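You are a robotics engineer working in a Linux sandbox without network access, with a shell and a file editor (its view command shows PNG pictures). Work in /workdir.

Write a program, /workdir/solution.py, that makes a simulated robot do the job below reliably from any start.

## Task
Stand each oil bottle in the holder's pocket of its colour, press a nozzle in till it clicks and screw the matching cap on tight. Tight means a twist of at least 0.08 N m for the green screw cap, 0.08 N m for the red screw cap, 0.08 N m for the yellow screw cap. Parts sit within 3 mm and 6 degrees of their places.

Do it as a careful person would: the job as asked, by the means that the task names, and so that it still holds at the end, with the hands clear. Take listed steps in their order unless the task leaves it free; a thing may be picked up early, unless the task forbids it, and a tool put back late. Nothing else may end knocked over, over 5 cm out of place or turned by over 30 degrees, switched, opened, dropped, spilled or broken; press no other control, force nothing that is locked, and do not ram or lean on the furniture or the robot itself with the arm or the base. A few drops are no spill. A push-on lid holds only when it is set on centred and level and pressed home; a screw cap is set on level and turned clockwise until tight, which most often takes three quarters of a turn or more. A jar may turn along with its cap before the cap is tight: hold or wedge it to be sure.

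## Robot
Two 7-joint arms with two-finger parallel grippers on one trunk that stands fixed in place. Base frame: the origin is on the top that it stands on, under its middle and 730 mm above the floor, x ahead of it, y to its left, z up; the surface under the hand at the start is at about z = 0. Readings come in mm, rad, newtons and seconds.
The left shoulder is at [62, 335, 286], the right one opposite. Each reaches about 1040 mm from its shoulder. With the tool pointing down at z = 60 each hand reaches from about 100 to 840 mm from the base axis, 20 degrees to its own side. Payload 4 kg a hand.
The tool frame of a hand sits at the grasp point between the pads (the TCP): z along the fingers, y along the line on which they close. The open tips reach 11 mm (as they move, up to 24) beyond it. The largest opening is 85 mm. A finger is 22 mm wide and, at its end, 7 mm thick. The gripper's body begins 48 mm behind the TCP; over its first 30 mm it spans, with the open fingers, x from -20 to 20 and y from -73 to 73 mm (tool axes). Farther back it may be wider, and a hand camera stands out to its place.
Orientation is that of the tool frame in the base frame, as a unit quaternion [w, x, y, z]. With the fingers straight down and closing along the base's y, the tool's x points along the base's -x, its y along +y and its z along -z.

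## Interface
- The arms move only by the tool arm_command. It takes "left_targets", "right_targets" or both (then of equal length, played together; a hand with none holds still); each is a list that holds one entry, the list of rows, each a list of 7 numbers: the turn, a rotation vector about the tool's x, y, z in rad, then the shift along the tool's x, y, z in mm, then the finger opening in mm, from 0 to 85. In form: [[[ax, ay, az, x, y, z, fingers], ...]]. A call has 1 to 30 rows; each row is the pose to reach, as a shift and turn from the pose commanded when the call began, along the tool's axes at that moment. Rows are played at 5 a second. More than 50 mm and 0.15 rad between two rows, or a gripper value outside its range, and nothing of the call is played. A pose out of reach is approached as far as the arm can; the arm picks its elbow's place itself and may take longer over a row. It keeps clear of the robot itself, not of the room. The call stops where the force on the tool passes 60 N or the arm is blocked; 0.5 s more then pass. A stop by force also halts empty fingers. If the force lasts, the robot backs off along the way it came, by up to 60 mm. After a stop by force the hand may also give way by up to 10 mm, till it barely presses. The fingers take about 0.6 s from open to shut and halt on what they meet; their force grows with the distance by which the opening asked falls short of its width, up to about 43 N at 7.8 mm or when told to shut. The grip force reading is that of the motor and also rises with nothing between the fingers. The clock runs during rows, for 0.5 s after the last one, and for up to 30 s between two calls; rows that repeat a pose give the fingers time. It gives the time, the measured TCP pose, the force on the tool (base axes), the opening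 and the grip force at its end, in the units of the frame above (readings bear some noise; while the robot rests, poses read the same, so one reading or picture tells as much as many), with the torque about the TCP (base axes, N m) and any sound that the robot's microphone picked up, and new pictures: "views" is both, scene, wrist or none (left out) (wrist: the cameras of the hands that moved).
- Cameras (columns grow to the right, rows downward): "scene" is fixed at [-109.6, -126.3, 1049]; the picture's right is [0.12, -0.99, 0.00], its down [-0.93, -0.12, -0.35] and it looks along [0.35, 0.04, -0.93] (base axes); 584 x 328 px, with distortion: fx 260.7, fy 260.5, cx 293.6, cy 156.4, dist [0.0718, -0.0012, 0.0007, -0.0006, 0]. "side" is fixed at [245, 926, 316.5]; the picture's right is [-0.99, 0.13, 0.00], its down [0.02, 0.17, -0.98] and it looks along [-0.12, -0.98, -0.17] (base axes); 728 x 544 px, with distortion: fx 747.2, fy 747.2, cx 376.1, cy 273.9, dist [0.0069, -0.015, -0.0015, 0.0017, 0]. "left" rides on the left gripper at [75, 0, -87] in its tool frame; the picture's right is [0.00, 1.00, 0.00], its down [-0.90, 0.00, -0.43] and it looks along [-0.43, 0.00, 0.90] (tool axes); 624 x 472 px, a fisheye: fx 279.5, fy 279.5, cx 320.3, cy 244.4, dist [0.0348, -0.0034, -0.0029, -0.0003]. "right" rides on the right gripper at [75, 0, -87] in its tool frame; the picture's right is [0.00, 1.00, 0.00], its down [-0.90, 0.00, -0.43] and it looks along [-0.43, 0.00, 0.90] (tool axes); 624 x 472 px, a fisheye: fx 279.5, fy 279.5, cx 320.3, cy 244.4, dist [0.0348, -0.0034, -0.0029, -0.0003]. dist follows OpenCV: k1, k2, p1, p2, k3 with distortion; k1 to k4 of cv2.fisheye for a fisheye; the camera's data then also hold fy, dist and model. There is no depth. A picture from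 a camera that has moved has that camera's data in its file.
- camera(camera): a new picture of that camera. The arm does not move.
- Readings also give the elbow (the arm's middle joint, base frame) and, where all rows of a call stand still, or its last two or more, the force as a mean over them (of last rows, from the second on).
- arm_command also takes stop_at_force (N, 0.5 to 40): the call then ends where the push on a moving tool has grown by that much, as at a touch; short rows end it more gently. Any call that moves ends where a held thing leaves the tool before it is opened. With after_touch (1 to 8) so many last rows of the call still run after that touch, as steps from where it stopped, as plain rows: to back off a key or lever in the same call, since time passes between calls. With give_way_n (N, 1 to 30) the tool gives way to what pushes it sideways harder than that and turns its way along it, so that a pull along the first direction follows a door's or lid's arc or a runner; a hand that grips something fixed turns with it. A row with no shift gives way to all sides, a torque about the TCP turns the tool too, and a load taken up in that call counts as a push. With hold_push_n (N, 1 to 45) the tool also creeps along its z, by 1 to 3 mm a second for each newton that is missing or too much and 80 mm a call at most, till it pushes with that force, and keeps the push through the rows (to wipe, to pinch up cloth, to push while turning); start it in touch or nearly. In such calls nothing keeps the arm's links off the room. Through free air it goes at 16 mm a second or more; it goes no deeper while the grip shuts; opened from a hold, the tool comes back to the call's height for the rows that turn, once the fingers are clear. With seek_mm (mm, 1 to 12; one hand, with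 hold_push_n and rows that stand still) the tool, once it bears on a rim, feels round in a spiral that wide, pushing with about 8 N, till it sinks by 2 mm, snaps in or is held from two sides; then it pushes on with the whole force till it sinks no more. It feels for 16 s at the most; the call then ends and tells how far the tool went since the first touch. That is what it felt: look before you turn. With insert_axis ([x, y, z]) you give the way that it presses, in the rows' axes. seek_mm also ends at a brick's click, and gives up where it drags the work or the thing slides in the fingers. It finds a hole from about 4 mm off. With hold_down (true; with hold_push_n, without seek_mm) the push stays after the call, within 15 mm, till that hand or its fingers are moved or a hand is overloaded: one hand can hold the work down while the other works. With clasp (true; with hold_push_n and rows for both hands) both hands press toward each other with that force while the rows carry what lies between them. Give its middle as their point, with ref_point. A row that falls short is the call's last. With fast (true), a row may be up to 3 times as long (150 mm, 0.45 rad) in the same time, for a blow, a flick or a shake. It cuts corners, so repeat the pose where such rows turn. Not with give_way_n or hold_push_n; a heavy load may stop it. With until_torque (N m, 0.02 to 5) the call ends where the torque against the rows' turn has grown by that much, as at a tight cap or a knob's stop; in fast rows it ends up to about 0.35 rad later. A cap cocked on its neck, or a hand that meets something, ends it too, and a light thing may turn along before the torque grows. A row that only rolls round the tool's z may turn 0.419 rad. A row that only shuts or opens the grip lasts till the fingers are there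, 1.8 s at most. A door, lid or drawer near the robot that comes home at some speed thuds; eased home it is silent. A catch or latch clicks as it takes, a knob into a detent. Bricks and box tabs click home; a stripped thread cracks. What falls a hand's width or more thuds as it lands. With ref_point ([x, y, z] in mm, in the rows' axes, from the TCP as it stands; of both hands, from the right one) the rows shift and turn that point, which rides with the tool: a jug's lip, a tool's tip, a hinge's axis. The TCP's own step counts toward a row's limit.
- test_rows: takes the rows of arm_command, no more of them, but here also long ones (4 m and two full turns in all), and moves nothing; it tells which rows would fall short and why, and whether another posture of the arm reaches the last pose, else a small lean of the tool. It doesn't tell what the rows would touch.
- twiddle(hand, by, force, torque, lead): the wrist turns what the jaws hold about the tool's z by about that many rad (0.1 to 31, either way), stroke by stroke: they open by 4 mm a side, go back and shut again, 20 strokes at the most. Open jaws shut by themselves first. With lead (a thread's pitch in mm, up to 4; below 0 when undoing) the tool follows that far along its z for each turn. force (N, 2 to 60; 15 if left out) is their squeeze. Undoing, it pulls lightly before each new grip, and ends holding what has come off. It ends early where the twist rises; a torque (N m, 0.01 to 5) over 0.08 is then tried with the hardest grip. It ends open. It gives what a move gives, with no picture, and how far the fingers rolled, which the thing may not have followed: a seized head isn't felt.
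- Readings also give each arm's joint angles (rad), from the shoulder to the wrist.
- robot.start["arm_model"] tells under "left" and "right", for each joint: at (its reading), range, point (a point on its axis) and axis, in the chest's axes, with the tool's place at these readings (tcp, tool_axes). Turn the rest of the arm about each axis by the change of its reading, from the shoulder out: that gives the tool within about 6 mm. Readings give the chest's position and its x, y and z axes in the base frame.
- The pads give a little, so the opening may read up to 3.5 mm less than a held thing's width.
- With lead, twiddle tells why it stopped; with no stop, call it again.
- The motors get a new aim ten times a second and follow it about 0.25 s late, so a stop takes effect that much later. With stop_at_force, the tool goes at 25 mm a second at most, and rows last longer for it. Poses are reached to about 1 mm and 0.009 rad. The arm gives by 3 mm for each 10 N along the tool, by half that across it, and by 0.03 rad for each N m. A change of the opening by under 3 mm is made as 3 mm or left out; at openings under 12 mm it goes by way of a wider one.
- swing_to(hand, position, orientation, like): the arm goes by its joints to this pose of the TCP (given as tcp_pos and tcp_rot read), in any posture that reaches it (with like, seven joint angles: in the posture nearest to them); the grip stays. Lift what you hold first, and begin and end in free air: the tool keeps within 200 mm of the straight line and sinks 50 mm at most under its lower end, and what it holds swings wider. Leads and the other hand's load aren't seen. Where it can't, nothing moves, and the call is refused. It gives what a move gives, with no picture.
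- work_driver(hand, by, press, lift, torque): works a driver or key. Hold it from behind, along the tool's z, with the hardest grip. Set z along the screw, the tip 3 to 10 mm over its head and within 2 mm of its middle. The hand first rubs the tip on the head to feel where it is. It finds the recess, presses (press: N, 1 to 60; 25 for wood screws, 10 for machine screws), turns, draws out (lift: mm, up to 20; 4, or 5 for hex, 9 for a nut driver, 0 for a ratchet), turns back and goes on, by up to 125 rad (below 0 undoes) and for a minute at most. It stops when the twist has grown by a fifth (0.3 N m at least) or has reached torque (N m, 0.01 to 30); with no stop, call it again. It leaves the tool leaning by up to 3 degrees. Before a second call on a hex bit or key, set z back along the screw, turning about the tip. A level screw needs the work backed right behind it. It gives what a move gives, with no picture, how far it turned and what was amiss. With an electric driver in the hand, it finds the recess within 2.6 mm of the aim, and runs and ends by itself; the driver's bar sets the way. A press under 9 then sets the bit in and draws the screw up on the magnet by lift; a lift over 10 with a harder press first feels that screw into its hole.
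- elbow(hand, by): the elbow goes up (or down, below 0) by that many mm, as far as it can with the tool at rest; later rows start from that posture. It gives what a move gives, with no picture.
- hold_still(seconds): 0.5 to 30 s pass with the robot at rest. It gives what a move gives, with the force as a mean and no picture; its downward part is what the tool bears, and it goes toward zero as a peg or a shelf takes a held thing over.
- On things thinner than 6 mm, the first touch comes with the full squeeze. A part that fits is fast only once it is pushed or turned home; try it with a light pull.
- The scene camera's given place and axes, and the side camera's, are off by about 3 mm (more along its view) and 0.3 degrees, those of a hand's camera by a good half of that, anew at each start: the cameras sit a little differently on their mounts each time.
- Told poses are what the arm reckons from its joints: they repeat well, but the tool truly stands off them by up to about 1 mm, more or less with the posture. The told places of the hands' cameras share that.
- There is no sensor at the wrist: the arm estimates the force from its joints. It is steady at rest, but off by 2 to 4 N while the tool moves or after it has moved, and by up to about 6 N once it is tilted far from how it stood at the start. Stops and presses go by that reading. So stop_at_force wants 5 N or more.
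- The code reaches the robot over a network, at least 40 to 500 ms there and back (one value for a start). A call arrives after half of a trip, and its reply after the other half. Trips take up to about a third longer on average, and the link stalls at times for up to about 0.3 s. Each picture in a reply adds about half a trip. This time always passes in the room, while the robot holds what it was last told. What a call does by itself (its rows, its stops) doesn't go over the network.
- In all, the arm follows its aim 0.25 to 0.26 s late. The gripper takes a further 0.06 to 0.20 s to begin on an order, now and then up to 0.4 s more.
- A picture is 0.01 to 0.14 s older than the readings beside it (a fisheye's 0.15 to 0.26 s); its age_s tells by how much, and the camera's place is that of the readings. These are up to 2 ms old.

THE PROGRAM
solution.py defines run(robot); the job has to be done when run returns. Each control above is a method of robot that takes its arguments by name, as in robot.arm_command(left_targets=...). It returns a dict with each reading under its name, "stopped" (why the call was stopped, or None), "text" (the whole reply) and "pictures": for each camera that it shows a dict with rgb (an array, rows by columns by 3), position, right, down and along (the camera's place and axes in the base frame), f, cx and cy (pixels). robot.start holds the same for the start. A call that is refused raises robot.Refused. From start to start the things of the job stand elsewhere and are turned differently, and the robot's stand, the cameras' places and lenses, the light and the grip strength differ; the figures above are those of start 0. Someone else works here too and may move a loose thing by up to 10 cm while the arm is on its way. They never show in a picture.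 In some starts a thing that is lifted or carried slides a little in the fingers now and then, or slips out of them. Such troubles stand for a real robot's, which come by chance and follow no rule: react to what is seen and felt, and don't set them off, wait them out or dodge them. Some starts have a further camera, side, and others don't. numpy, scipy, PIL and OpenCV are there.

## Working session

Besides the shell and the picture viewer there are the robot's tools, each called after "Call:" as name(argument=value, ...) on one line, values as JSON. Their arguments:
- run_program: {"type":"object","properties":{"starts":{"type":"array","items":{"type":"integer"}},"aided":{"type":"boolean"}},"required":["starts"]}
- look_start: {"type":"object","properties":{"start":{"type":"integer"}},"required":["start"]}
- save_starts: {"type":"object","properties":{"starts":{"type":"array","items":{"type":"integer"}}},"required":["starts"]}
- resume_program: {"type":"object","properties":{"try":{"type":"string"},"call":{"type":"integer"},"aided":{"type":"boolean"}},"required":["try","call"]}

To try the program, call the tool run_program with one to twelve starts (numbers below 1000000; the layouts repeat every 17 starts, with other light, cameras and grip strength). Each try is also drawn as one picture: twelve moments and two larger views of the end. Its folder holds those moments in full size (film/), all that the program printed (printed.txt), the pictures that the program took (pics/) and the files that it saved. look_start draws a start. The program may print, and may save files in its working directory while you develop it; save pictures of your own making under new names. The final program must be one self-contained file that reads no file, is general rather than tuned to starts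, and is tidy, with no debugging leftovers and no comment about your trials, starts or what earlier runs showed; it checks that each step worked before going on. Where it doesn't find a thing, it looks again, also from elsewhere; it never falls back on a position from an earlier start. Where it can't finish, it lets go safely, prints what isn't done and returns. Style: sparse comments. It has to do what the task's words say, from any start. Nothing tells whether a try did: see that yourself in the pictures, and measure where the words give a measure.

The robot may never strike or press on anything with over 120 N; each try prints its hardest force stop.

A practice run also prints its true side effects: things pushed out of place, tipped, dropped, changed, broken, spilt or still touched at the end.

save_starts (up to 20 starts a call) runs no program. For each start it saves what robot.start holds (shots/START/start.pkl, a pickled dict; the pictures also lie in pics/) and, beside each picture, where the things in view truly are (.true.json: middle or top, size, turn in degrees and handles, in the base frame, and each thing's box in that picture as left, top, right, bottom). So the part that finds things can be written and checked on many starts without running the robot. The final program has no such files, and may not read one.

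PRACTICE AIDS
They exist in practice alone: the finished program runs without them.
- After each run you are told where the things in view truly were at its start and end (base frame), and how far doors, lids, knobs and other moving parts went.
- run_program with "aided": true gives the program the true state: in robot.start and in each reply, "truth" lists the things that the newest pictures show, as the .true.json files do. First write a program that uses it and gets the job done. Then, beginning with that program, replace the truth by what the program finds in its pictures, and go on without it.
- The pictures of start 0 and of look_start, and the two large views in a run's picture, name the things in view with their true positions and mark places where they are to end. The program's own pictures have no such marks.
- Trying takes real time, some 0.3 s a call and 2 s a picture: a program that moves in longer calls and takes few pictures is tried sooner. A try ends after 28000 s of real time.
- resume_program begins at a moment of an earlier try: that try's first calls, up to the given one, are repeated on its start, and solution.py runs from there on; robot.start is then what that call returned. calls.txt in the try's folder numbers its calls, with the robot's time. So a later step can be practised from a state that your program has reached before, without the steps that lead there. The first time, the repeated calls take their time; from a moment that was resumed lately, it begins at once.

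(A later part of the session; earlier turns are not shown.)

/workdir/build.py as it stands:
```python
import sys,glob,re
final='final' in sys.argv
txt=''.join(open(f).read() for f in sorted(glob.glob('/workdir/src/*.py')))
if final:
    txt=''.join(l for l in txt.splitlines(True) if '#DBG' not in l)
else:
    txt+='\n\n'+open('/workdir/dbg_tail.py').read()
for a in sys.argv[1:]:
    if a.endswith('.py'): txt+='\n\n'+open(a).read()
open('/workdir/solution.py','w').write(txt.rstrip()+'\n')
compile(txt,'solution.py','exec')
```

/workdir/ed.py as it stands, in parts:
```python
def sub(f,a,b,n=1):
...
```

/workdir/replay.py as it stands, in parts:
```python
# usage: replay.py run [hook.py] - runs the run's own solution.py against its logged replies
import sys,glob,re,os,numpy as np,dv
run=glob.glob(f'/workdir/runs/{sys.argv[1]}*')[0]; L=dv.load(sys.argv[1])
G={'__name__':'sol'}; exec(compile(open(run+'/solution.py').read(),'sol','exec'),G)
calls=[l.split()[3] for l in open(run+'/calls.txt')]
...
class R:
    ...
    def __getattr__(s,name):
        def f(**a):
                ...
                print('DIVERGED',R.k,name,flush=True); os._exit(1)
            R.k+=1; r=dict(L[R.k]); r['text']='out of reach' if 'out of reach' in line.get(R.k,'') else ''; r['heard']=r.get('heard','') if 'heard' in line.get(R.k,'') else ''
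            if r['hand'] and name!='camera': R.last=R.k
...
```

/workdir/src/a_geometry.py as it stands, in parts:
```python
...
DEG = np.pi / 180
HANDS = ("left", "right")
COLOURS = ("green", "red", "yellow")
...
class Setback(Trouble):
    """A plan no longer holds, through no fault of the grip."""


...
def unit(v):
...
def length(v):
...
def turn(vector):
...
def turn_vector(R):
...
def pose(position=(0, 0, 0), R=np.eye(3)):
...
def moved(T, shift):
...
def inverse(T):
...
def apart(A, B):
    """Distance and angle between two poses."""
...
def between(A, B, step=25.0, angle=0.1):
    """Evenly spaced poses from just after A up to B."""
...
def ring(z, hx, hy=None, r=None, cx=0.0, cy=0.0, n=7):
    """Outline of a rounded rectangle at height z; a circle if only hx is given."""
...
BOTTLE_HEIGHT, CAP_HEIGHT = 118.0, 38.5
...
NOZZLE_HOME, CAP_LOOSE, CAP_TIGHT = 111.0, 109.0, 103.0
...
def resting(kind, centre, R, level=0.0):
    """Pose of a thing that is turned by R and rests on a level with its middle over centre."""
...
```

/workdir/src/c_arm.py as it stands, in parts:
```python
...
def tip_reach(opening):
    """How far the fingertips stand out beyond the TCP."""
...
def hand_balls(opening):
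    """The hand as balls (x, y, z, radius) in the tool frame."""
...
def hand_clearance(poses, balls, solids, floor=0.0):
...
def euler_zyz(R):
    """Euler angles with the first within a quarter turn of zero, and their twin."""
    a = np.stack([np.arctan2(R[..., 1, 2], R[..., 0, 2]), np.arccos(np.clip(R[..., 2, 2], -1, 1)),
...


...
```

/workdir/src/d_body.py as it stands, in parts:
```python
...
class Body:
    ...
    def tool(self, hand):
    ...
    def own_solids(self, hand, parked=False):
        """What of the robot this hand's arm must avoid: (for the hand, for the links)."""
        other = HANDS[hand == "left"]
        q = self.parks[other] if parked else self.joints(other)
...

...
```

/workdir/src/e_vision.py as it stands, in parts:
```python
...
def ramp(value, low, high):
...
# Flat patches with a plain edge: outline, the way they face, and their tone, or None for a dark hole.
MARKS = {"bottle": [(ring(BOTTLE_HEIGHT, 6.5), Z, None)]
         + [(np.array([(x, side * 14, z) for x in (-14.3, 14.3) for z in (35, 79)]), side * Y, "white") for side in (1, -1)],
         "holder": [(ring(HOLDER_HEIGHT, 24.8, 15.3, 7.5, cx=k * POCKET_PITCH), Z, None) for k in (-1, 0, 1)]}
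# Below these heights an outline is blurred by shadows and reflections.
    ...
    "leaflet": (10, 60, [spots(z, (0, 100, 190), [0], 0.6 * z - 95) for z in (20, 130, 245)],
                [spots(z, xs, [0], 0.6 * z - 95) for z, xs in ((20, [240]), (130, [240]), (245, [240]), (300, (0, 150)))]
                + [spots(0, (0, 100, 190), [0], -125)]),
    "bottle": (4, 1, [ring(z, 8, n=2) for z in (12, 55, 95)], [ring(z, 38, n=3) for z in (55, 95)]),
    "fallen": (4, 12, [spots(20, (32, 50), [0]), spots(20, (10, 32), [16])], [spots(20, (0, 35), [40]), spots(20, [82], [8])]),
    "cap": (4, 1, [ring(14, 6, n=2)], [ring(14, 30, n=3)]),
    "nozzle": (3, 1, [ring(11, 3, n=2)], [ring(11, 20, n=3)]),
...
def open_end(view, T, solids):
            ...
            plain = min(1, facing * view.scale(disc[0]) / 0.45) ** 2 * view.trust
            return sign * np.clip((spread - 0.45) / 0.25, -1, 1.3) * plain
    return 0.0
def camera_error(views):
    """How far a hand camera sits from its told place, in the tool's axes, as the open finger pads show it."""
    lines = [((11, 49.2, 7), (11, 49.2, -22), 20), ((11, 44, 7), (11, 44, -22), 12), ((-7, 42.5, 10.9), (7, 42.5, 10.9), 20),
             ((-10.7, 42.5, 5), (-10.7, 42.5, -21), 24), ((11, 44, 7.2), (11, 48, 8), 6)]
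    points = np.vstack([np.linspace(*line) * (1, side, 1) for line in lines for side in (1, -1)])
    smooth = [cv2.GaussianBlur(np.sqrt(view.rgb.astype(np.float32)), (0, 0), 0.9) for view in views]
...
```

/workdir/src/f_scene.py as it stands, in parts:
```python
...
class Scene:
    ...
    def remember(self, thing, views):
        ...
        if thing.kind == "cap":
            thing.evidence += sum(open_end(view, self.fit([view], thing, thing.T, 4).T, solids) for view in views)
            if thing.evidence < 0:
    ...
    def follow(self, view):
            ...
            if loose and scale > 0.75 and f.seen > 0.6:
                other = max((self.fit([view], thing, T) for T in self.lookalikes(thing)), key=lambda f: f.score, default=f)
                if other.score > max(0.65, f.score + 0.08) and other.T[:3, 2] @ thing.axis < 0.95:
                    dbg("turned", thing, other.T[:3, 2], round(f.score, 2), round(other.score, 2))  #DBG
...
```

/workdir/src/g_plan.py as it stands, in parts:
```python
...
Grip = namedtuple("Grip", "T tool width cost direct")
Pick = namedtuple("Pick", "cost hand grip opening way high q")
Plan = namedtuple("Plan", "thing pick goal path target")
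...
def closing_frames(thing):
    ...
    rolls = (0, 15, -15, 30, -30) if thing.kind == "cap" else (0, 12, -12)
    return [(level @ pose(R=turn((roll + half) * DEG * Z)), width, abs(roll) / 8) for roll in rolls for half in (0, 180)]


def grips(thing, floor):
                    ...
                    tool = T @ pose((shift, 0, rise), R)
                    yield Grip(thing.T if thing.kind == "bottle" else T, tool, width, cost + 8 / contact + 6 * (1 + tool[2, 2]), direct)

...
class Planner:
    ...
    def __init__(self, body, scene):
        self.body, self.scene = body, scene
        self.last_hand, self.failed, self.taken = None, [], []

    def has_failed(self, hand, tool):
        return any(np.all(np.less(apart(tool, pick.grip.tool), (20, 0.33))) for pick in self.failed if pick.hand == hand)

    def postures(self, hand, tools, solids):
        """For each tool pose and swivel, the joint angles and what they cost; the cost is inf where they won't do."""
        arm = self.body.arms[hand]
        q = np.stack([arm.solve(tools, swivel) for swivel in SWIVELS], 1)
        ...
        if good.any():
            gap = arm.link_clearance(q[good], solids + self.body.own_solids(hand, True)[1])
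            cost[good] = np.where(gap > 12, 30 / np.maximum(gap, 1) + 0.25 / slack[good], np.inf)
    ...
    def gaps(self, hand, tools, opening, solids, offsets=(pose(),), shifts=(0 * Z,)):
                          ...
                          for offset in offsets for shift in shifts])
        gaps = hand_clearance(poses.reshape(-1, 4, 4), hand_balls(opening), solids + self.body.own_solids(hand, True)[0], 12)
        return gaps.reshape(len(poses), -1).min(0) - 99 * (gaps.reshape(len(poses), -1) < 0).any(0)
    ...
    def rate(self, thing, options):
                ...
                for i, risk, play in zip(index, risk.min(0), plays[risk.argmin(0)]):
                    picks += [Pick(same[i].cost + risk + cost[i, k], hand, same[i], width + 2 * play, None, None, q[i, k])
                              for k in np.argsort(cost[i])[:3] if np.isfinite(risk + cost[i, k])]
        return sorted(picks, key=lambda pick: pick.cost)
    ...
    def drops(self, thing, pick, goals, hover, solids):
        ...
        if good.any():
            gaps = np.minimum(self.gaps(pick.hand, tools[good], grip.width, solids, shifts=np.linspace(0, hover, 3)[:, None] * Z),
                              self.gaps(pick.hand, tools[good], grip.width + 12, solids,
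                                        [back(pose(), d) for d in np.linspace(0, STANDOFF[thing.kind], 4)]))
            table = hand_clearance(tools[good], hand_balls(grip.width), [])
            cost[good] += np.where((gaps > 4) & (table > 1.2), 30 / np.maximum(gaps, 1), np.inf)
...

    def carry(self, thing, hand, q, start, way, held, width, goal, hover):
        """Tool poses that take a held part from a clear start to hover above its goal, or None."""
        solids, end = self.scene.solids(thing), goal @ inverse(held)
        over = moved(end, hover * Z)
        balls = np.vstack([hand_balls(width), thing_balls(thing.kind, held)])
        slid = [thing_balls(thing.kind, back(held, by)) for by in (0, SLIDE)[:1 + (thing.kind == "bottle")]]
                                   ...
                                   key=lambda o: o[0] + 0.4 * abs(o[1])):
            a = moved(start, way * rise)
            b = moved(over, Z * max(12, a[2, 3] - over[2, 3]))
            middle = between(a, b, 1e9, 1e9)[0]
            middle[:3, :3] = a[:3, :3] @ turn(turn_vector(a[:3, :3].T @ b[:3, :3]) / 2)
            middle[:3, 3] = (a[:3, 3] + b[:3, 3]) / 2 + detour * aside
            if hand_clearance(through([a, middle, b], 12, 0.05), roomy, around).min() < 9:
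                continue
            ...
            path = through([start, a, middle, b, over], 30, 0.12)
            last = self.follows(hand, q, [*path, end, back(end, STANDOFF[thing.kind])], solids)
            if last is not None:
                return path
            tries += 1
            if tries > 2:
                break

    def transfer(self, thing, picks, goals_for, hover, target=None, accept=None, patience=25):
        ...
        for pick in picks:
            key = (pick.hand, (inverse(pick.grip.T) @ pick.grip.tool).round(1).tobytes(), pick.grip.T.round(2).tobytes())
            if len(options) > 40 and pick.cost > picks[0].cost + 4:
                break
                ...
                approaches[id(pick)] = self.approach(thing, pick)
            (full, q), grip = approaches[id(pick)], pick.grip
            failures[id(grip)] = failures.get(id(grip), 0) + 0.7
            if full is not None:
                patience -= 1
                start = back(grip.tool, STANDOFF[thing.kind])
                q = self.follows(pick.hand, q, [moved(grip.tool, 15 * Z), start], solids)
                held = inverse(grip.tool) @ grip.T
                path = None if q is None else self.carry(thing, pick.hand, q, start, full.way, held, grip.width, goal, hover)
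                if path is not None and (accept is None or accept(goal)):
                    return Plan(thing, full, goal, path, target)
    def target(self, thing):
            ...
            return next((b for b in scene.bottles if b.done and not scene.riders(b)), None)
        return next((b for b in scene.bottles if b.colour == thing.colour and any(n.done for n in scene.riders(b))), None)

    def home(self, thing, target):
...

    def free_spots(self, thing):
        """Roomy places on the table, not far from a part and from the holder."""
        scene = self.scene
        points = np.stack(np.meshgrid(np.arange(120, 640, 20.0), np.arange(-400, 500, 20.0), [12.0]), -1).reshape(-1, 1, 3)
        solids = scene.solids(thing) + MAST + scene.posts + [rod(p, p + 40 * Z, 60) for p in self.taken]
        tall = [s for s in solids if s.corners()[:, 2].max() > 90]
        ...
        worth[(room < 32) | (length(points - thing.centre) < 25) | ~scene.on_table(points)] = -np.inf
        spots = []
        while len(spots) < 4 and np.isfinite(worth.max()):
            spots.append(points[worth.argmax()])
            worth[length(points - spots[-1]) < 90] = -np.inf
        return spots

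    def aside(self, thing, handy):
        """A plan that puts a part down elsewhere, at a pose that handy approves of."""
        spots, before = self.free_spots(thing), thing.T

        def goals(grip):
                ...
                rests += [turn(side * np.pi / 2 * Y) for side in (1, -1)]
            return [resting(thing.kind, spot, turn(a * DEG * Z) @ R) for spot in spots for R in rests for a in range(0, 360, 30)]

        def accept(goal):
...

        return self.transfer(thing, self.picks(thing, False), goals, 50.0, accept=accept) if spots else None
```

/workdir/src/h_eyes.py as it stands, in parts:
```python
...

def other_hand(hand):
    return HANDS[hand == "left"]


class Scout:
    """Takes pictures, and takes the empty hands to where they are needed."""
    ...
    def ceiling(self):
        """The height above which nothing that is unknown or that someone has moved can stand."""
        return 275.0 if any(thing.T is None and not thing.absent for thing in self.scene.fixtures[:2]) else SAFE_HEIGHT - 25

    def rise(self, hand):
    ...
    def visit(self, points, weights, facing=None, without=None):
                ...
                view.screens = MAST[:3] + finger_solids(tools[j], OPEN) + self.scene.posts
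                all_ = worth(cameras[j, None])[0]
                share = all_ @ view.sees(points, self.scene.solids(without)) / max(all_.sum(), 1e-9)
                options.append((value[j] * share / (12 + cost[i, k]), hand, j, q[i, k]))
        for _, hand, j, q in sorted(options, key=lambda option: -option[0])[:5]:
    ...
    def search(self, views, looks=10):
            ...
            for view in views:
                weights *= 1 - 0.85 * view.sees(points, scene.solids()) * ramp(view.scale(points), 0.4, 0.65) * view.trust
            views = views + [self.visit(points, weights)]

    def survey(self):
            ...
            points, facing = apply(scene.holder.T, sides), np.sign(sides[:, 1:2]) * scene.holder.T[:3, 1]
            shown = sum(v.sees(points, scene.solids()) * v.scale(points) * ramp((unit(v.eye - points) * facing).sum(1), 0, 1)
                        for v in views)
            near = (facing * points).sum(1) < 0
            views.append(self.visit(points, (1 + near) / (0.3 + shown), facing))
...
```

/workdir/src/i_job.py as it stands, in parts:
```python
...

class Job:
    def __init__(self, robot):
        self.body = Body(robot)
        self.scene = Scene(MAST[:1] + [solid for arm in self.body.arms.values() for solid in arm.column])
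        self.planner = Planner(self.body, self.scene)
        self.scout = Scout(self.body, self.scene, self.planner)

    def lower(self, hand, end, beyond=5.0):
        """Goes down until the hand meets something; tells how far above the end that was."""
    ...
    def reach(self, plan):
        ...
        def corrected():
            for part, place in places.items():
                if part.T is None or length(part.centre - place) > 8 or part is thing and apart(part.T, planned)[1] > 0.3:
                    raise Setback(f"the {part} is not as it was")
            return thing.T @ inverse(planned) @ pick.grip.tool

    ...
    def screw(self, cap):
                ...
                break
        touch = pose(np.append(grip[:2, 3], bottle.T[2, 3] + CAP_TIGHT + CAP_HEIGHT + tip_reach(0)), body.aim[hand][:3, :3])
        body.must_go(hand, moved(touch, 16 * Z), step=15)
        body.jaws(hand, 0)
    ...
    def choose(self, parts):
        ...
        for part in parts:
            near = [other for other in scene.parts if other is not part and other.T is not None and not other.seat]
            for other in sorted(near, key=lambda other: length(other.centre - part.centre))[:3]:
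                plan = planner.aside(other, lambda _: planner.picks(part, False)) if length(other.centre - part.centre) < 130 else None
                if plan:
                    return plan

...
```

```bash
cd /workdir && python3 - <<'E'
from ed import sub
# --- geometry / arm / body
sub('a_geometry.py','''    """A plan no longer holds, through no fault of the grip."""
''','''    """A plan no longer holds, through no fault of the chosen grip."""


def other_hand(hand):
    return HANDS[hand == "left"]
''')
sub('h_eyes.py','''def other_hand(hand):
    return HANDS[hand == "left"]


''','')
sub('d_body.py','''other = HANDS[hand == "left"]''','''other = other_hand(hand)''')
sub('c_arm.py','''"""Euler angles with the first within a quarter turn of zero, and their twin."""''','''"""Both sets of z-y-z Euler angles of a rotation."""''')
# --- vision
sub('e_vision.py','''MARKS = {"bottle": [(ring(BOTTLE_HEIGHT, 6.5), Z, None)]
         + [(np.array([(x, side * 14, z) for x in (-14.3, 14.3) for z in (35, 79)]), side * Y, "white") for side in (1, -1)],
''','''LABEL = np.array([(x, 14, z) for x in (-14.3, 14.3) for z in (35, 79)])
MARKS = {"bottle": [(ring(BOTTLE_HEIGHT, 6.5), Z, None), (LABEL, Y, "white"), (LABEL * (1, -1, 1), -Y, "white")],
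''')
sub('e_vision.py','''                [spots(z, xs, [0], 0.6 * z - 95) for z, xs in ((20, [240]), (130, [240]), (245, [240]), (300, (0, 150)))]
                + [spots(0, (0, 100, 190), [0], -125)]),''','''                [spots(z, [240], [0], 0.6 * z - 95) for z in (20, 130, 245)]
                + [spots(300, (0, 150), [0], 85), spots(0, (0, 100, 190), [0], -125)]),''')
sub('e_vision.py','''    "fallen": (4, 12, [spots(20, (32, 50), [0]), spots(20, (10, 32), [16])], [spots(20, (0, 35), [40]), spots(20, [82], [8])]),''','''    "fallen": (4, 12, [spots(20, (32, 50), [0]), spots(20, (10, 32), [16])],
               [spots(20, (0, 35), [40]), spots(20, [82], [8])]),''')
sub('e_vision.py','''    lines = [((11, 49.2, 7), (11, 49.2, -22), 20), ((11, 44, 7), (11, 44, -22), 12), ((-7, 42.5, 10.9), (7, 42.5, 10.9), 20),
             ((-10.7, 42.5, 5), (-10.7, 42.5, -21), 24), ((11, 44, 7.2), (11, 48, 8), 6)]''','''    lines = [((11, 49.2, 7), (11, 49.2, -22), 20), ((11, 44, 7), (11, 44, -22), 12),
             ((-7, 42.5, 10.9), (7, 42.5, 10.9), 20), ((-10.7, 42.5, 5), (-10.7, 42.5, -21), 24),
             ((11, 44, 7.2), (11, 48, 8), 6)]''')
sub('f_scene.py','''                other = max((self.fit([view], thing, T) for T in self.lookalikes(thing)), key=lambda f: f.score, default=f)
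''','''                others = [self.fit([view], thing, T) for T in self.lookalikes(thing)]
                other = max(others, key=lambda f: f.score, default=f)
''')
# --- planner
sub('g_plan.py','''    return [(level @ pose(R=turn((roll + half) * DEG * Z)), width, abs(roll) / 8) for roll in rolls for half in (0, 180)]''','''    return [(level @ pose(R=turn((roll + half) * DEG * Z)), width, abs(roll) / 8)
            for roll in rolls for half in (0, 180)]''')
sub('g_plan.py','''                    yield Grip(thing.T if thing.kind == "bottle" else T, tool, width, cost + 8 / contact + 6 * (1 + tool[2, 2]), direct)''','''                    effort = cost + 8 / contact + 6 * (1 + tool[2, 2])
                    yield Grip(thing.T if thing.kind == "bottle" else T, tool, width, effort, direct)''')
sub('g_plan.py','''        self.last_hand, self.failed, self.taken = None, [], []

    def has_failed(self, hand, tool):
        return any(np.all(np.less(apart(tool, pick.grip.tool), (20, 0.33))) for pick in self.failed if pick.hand == hand)
''','''        self.last_hand, self.failed, self.taken = None, [], []
        self.for_hand = {hand: body.own_solids(hand, parked=True)[0] for hand in HANDS}
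        self.for_links = {hand: body.own_solids(hand, parked=True)[1] for hand in HANDS}

    def has_failed(self, hand, tool):
        gaps = [apart(tool, pick.grip.tool) for pick in self.failed if pick.hand == hand]
        return any(distance < 20 and angle < 0.33 for distance, angle in gaps)
''')
sub('g_plan.py','self.body.own_solids(hand, True)[1]','self.for_links[hand]',0)
sub('g_plan.py','self.body.own_solids(hand, True)[0]','self.for_hand[hand]',0)
sub('g_plan.py','''        gaps = hand_clearance(poses.reshape(-1, 4, 4), hand_balls(opening), solids + self.for_hand[hand], 12)
        return gaps.reshape(len(poses), -1).min(0) - 99 * (gaps.reshape(len(poses), -1) < 0).any(0)''','''        gaps = hand_clearance(poses.reshape(-1, 4, 4), hand_balls(opening), solids + self.for_hand[hand], 12)
        gaps = gaps.reshape(len(poses), -1).min(0)
        return gaps - 99 * (gaps < 0)''')
sub('g_plan.py','''                    picks += [Pick(same[i].cost + risk + cost[i, k], hand, same[i], width + 2 * play, None, None, q[i, k])
''','''                    picks += [Pick(same[i].cost + risk + cost[i, k], hand, same[i], width + 2 * play, q[i, k])
''')
sub('g_plan.py','''Pick = namedtuple("Pick", "cost hand grip opening way high q")''','''Pick = namedtuple("Pick", "cost hand grip opening q way high", defaults=(None, None))''')
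sub('g_plan.py','''            gaps = np.minimum(self.gaps(pick.hand, tools[good], grip.width, solids, shifts=np.linspace(0, hover, 3)[:, None] * Z),
                              self.gaps(pick.hand, tools[good], grip.width + 12, solids,
                                        [back(pose(), d) for d in np.linspace(0, STANDOFF[thing.kind], 4)]))
''','''            descent = np.linspace(0, hover, 3)[:, None] * Z
            retreat = [back(pose(), d) for d in np.linspace(0, STANDOFF[thing.kind], 4)]
            gaps = np.minimum(self.gaps(pick.hand, tools[good], grip.width, solids, shifts=descent),
                              self.gaps(pick.hand, tools[good], grip.width + 12, solids, offsets=retreat))
''')
sub('g_plan.py','''    def carry(self, thing, hand, q, start, way, held, width, goal, hover):
        """Tool poses that take a held part from a clear start to hover above its goal, or None."""
        solids, end = self.scene.solids(thing), goal @ inverse(held)
        over = moved(end, hover * Z)
''','''    def carry(self, thing, pick, q, goal, hover):
        """Tool poses that take a part from just over where it was picked to hover above its goal, or None."""
        hand, grip, width, solids = pick.hand, pick.grip, pick.grip.width, self.scene.solids(thing)
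        held = inverse(grip.tool) @ grip.T
        start, end = back(grip.tool, STANDOFF[thing.kind]), goal @ inverse(held)
        q = self.follows(hand, q, [moved(grip.tool, 15 * Z), start], solids)
        if q is None:
            return None
        over = moved(end, hover * Z)
''')
sub('g_plan.py','''            a = moved(start, way * rise)
            b = moved(over, Z * max(12, a[2, 3] - over[2, 3]))
            middle = between(a, b, 1e9, 1e9)[0]
            middle[:3, :3] = a[:3, :3] @ turn(turn_vector(a[:3, :3].T @ b[:3, :3]) / 2)
            middle[:3, 3] = (a[:3, 3] + b[:3, 3]) / 2 + detour * aside
''','''            a = moved(start, pick.way * rise)
            b = moved(over, Z * max(12, a[2, 3] - over[2, 3]))
            middle = pose((a[:3, 3] + b[:3, 3]) / 2 + detour * aside,
                          a[:3, :3] @ turn(turn_vector(a[:3, :3].T @ b[:3, :3]) / 2))
''')
sub('g_plan.py','''            last = self.follows(hand, q, [*path, end, back(end, STANDOFF[thing.kind])], solids)
            if last is not None:
                return path
            tries += 1
            if tries > 2:
                break
''','''            if self.follows(hand, q, [*path, end, back(end, STANDOFF[thing.kind])], solids) is not None:
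                return path
            tries += 1
            if tries > 2:
                break
''')
sub('g_plan.py','''            key = (pick.hand, (inverse(pick.grip.T) @ pick.grip.tool).round(1).tobytes(), pick.grip.T.round(2).tobytes())
''','''            key = pick.hand, id(pick.grip)
''')
sub('g_plan.py','''            (full, q), grip = approaches[id(pick)], pick.grip
            failures[id(grip)] = failures.get(id(grip), 0) + 0.7
            if full is not None:
                patience -= 1
                start = back(grip.tool, STANDOFF[thing.kind])
                q = self.follows(pick.hand, q, [moved(grip.tool, 15 * Z), start], solids)
                held = inverse(grip.tool) @ grip.T
                path = None if q is None else self.carry(thing, pick.hand, q, start, full.way, held, grip.width, goal, hover)
''','''            full, q = approaches[id(pick)]
            failures[id(pick.grip)] = failures.get(id(pick.grip), 0) + 0.7
            if full is not None:
                patience -= 1
                path = self.carry(thing, full, q, goal, hover)
''')
sub('g_plan.py','''        return next((b for b in scene.bottles if b.colour == thing.colour and any(n.done for n in scene.riders(b))), None)
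''','''        bottle = scene.bottles[COLOURS.index(thing.colour)]
        return bottle if any(nozzle.done for nozzle in scene.riders(bottle)) else None
''')
sub('g_plan.py','''        points = np.stack(np.meshgrid(np.arange(120, 640, 20.0), np.arange(-400, 500, 20.0), [12.0]), -1).reshape(-1, 1, 3)
''','''        points = np.array([[(x, y, 12.0)] for y in range(-400, 500, 20) for x in range(120, 640, 20)])
''')
sub('g_plan.py','''            return [resting(thing.kind, spot, turn(a * DEG * Z) @ R) for spot in spots for R in rests for a in range(0, 360, 30)]''','''            return [resting(thing.kind, spot, turn(a * DEG * Z) @ R)
                    for spot in spots for R in rests for a in range(0, 360, 30)]''')
sub('g_plan.py','''        spots = []
        while len(spots) < 4 and np.isfinite(worth.max()):
            spots.append(points[worth.argmax()])
            worth[length(points - spots[-1]) < 90] = -np.inf
        return spots
''','''        places = []
        while len(places) < 4 and np.isfinite(worth.max()):
            places.append(points[worth.argmax()])
            worth[length(points - places[-1]) < 90] = -np.inf
        return places
''')
sub('g_plan.py','def free_spots','def free_places')
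sub('g_plan.py','spots, before = self.free_spots(thing), thing.T','places, before = self.free_places(thing), thing.T')
sub('g_plan.py','''resting(thing.kind, spot, turn(a * DEG * Z) @ R)
                    for spot in spots for''','''resting(thing.kind, place, turn(a * DEG * Z) @ R)
                    for place in places for''')
sub('g_plan.py','accept=accept) if spots else None','accept=accept) if places else None')
# --- scout
sub('h_eyes.py','''        return 275.0 if any(thing.T is None and not thing.absent for thing in self.scene.fixtures[:2]) else SAFE_HEIGHT - 25
''','''        tall = self.scene.fixtures[:2]
        return 275.0 if any(thing in self.scene.missing() for thing in tall) else SAFE_HEIGHT - 25
''')
sub('h_eyes.py','''                weights *= 1 - 0.85 * view.sees(points, scene.solids()) * ramp(view.scale(points), 0.4, 0.65) * view.trust
''','''                shown = view.sees(points, scene.solids()) * ramp(view.scale(points), 0.4, 0.65)
                weights *= 1 - 0.85 * shown * view.trust
''')
sub('h_eyes.py','''            shown = sum(v.sees(points, scene.solids()) * v.scale(points) * ramp((unit(v.eye - points) * facing).sum(1), 0, 1)
                        for v in views)
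''','''            shown = sum(view.sees(points, scene.solids()) * view.scale(points)
                        * ramp((unit(view.eye - points) * facing).sum(1), 0, 1) for view in views)
''')
sub('h_eyes.py','''                all_ = worth(cameras[j, None])[0]
                share = all_ @ view.sees(points, self.scene.solids(without)) / max(all_.sum(), 1e-9)
''','''                each = worth(cameras[j, None])[0]
                share = each @ view.sees(points, self.scene.solids(without)) / max(each.sum(), 1e-9)
''')
# --- job
sub('i_job.py','''                if part.T is None or length(part.centre - place) > 8 or part is thing and apart(part.T, planned)[1] > 0.3:
                    raise Setback(f"the {part} is not as it was")
''','''                if part.T is None or length(part.centre - place) > 8:
                    raise Setback(f"the {part} is not where it was")
            if apart(thing.T, planned)[1] > 0.3:
                raise Setback(f"the {thing} lies differently than thought")
''')
sub('i_job.py','''        touch = pose(np.append(grip[:2, 3], bottle.T[2, 3] + CAP_TIGHT + CAP_HEIGHT + tip_reach(0)), body.aim[hand][:3, :3])
''','''        level = bottle.T[2, 3] + CAP_TIGHT + CAP_HEIGHT + tip_reach(0)
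        touch = pose(np.append(grip[:2, 3], level), body.aim[hand][:3, :3])
''')
sub('i_job.py','''            near = [other for other in scene.parts if other is not part and other.T is not None and not other.seat]
            for other in sorted(near, key=lambda other: length(other.centre - part.centre))[:3]:
                plan = planner.aside(other, lambda _: planner.picks(part, False)) if length(other.centre - part.centre) < 130 else None
                if plan:
''','''            gaps = {other: length(other.centre - part.centre) for other in scene.parts
                    if other is not part and other.T is not None and not other.seat}
            for other in sorted(gaps, key=gaps.get)[:3]:
                plan = gaps[other] < 130 and planner.aside(other, lambda _: planner.picks(part, False))
                if plan:
''')
sub('i_job.py','''class Job:
    def __init__(self, robot):
''','''class Job:
    """Does the steps of the task, checks each, and tries again where one has failed."""

    def __init__(self, robot):
''')
sub('i_job.py','''        self.scout = Scout(self.body, self.scene, self.planner)
''','''        self.scout = Scout(self.body, self.scene, self.planner)
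        self.part = None
''')
s=open('replay.py').read()
s=s.replace("exec(compile(open(run+'/solution.py').read()","exec(compile(open(os.environ.get('SOL',run+'/solution.py')).read()")
s=s.replace("            R.k+=1; r=dict(L[R.k]);","            if name=='swing_to' and 'DIFF' in os.environ and np.abs(np.subtract(a['position'],L[R.k+1][a['hand']+'_tcp_pos'])).max()>4: print('DIFFERS',R.k,flush=True); os._exit(1)\n            R.k+=1; r=dict(L[R.k]);")
open('replay.py','w').write(s)
E
python3 build.py && for f in src/*.py; do awk 'length>120 && !/#DBG/ {print FILENAME":"FNR": "$0}' $f; done
cp solution.py /tmp/sol_new.py; (for s in 91 94 90 97; do echo 024_start$s; done | DIFF=1 SOL=/tmp/sol_new.py OMP_NUM_THREADS=1 OPENBLAS_NUM_THREADS=1 xargs -P2 -I{} sh -c 'echo {} $(python3 replay.py {} 2>&1 | tail -2)')
```

```text
024_start94 DIFFERS 24
024_start91 DIFFERS 22
024_start90 DIFFERS 32
024_start97 the yellow bottle slipped out of the right hand; trying again All three bottles are in place, plugged and capped.
```

```bash
cd /workdir && python3 - <<'E'
s=open('/tmp/sol_new.py').read()
s=s.replace("open_end(view, self.fit([view], thing, thing.T, 4).T, solids)","open_end(view, thing.T, solids)").replace("(spread - 0.45) / 0.25, -1, 1.3","(spread - 0.42) / 0.25, -0.8, 1.3")
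open('/tmp/sol_new2.py','w').write(s)
E
(for s in 91 94 90 92 96 88; do echo 024_start$s; done | DIFF=1 SOL=/tmp/sol_new2.py OMP_NUM_THREADS=1 OPENBLAS_NUM_THREADS=1 xargs -P2 -I{} sh -c 'echo {} $(python3 replay.py {} 2>&1 | tail -1)')
```

```text
024_start91 All three bottles are in place, plugged and capped.
024_start94 All three bottles are in place, plugged and capped.
024_start90 All three bottles are in place, plugged and capped.
024_start92 All three bottles are in place, plugged and capped.
024_start96 All three bottles are in place, plugged and capped.
024_start88 All three bottles are in place, plugged and capped.
```

```bash
cd /workdir && python3 build.py final && grep -n "dbg\|DBG\|VERB\|truth\|open(" solution.py; wc solution.py; cp solution.py final_v1.py
python3 - <<'E'
import ast,re
src=open('/workdir/solution.py').read(); t=ast.parse(src)
names=[n.name for n in ast.walk(t) if isinstance(n,(ast.FunctionDef,ast.ClassDef))]
names+=[x.id for n in t.body if isinstance(n,ast.Assign) for tg in n.targets for x in ast.walk(tg) if isinstance(x,ast.Name)]
names+=[(a.asname or a.name) for n in t.body if isinstance(n,(ast.Import,ast.ImportFrom)) for a in n.names]
names+=[n.attr for n in ast.walk(t) if isinstance(n,ast.Attribute) and isinstance(n.ctx,ast.Store)]
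print('once:',[n for n in set(names) if len(re.findall(r'\b'+n+r'\b',src))<2])
for f in ast.walk(t):
    if isinstance(f,ast.FunctionDef):
        st={n.id for n in ast.walk(f) if isinstance(n,ast.Name) and isinstance(n.ctx,ast.Store)}|{a.arg for a in f.args.args}
        ld={n.id for n in ast.walk(f) if isinstance(n,ast.Name) and isinstance(n.ctx,ast.Load)}
        u=st-ld-{'_','self'}
        if u: print(f.name,u)
E
```

```text
  2041  12695 102733 solution.py
once: ['__str__']
```

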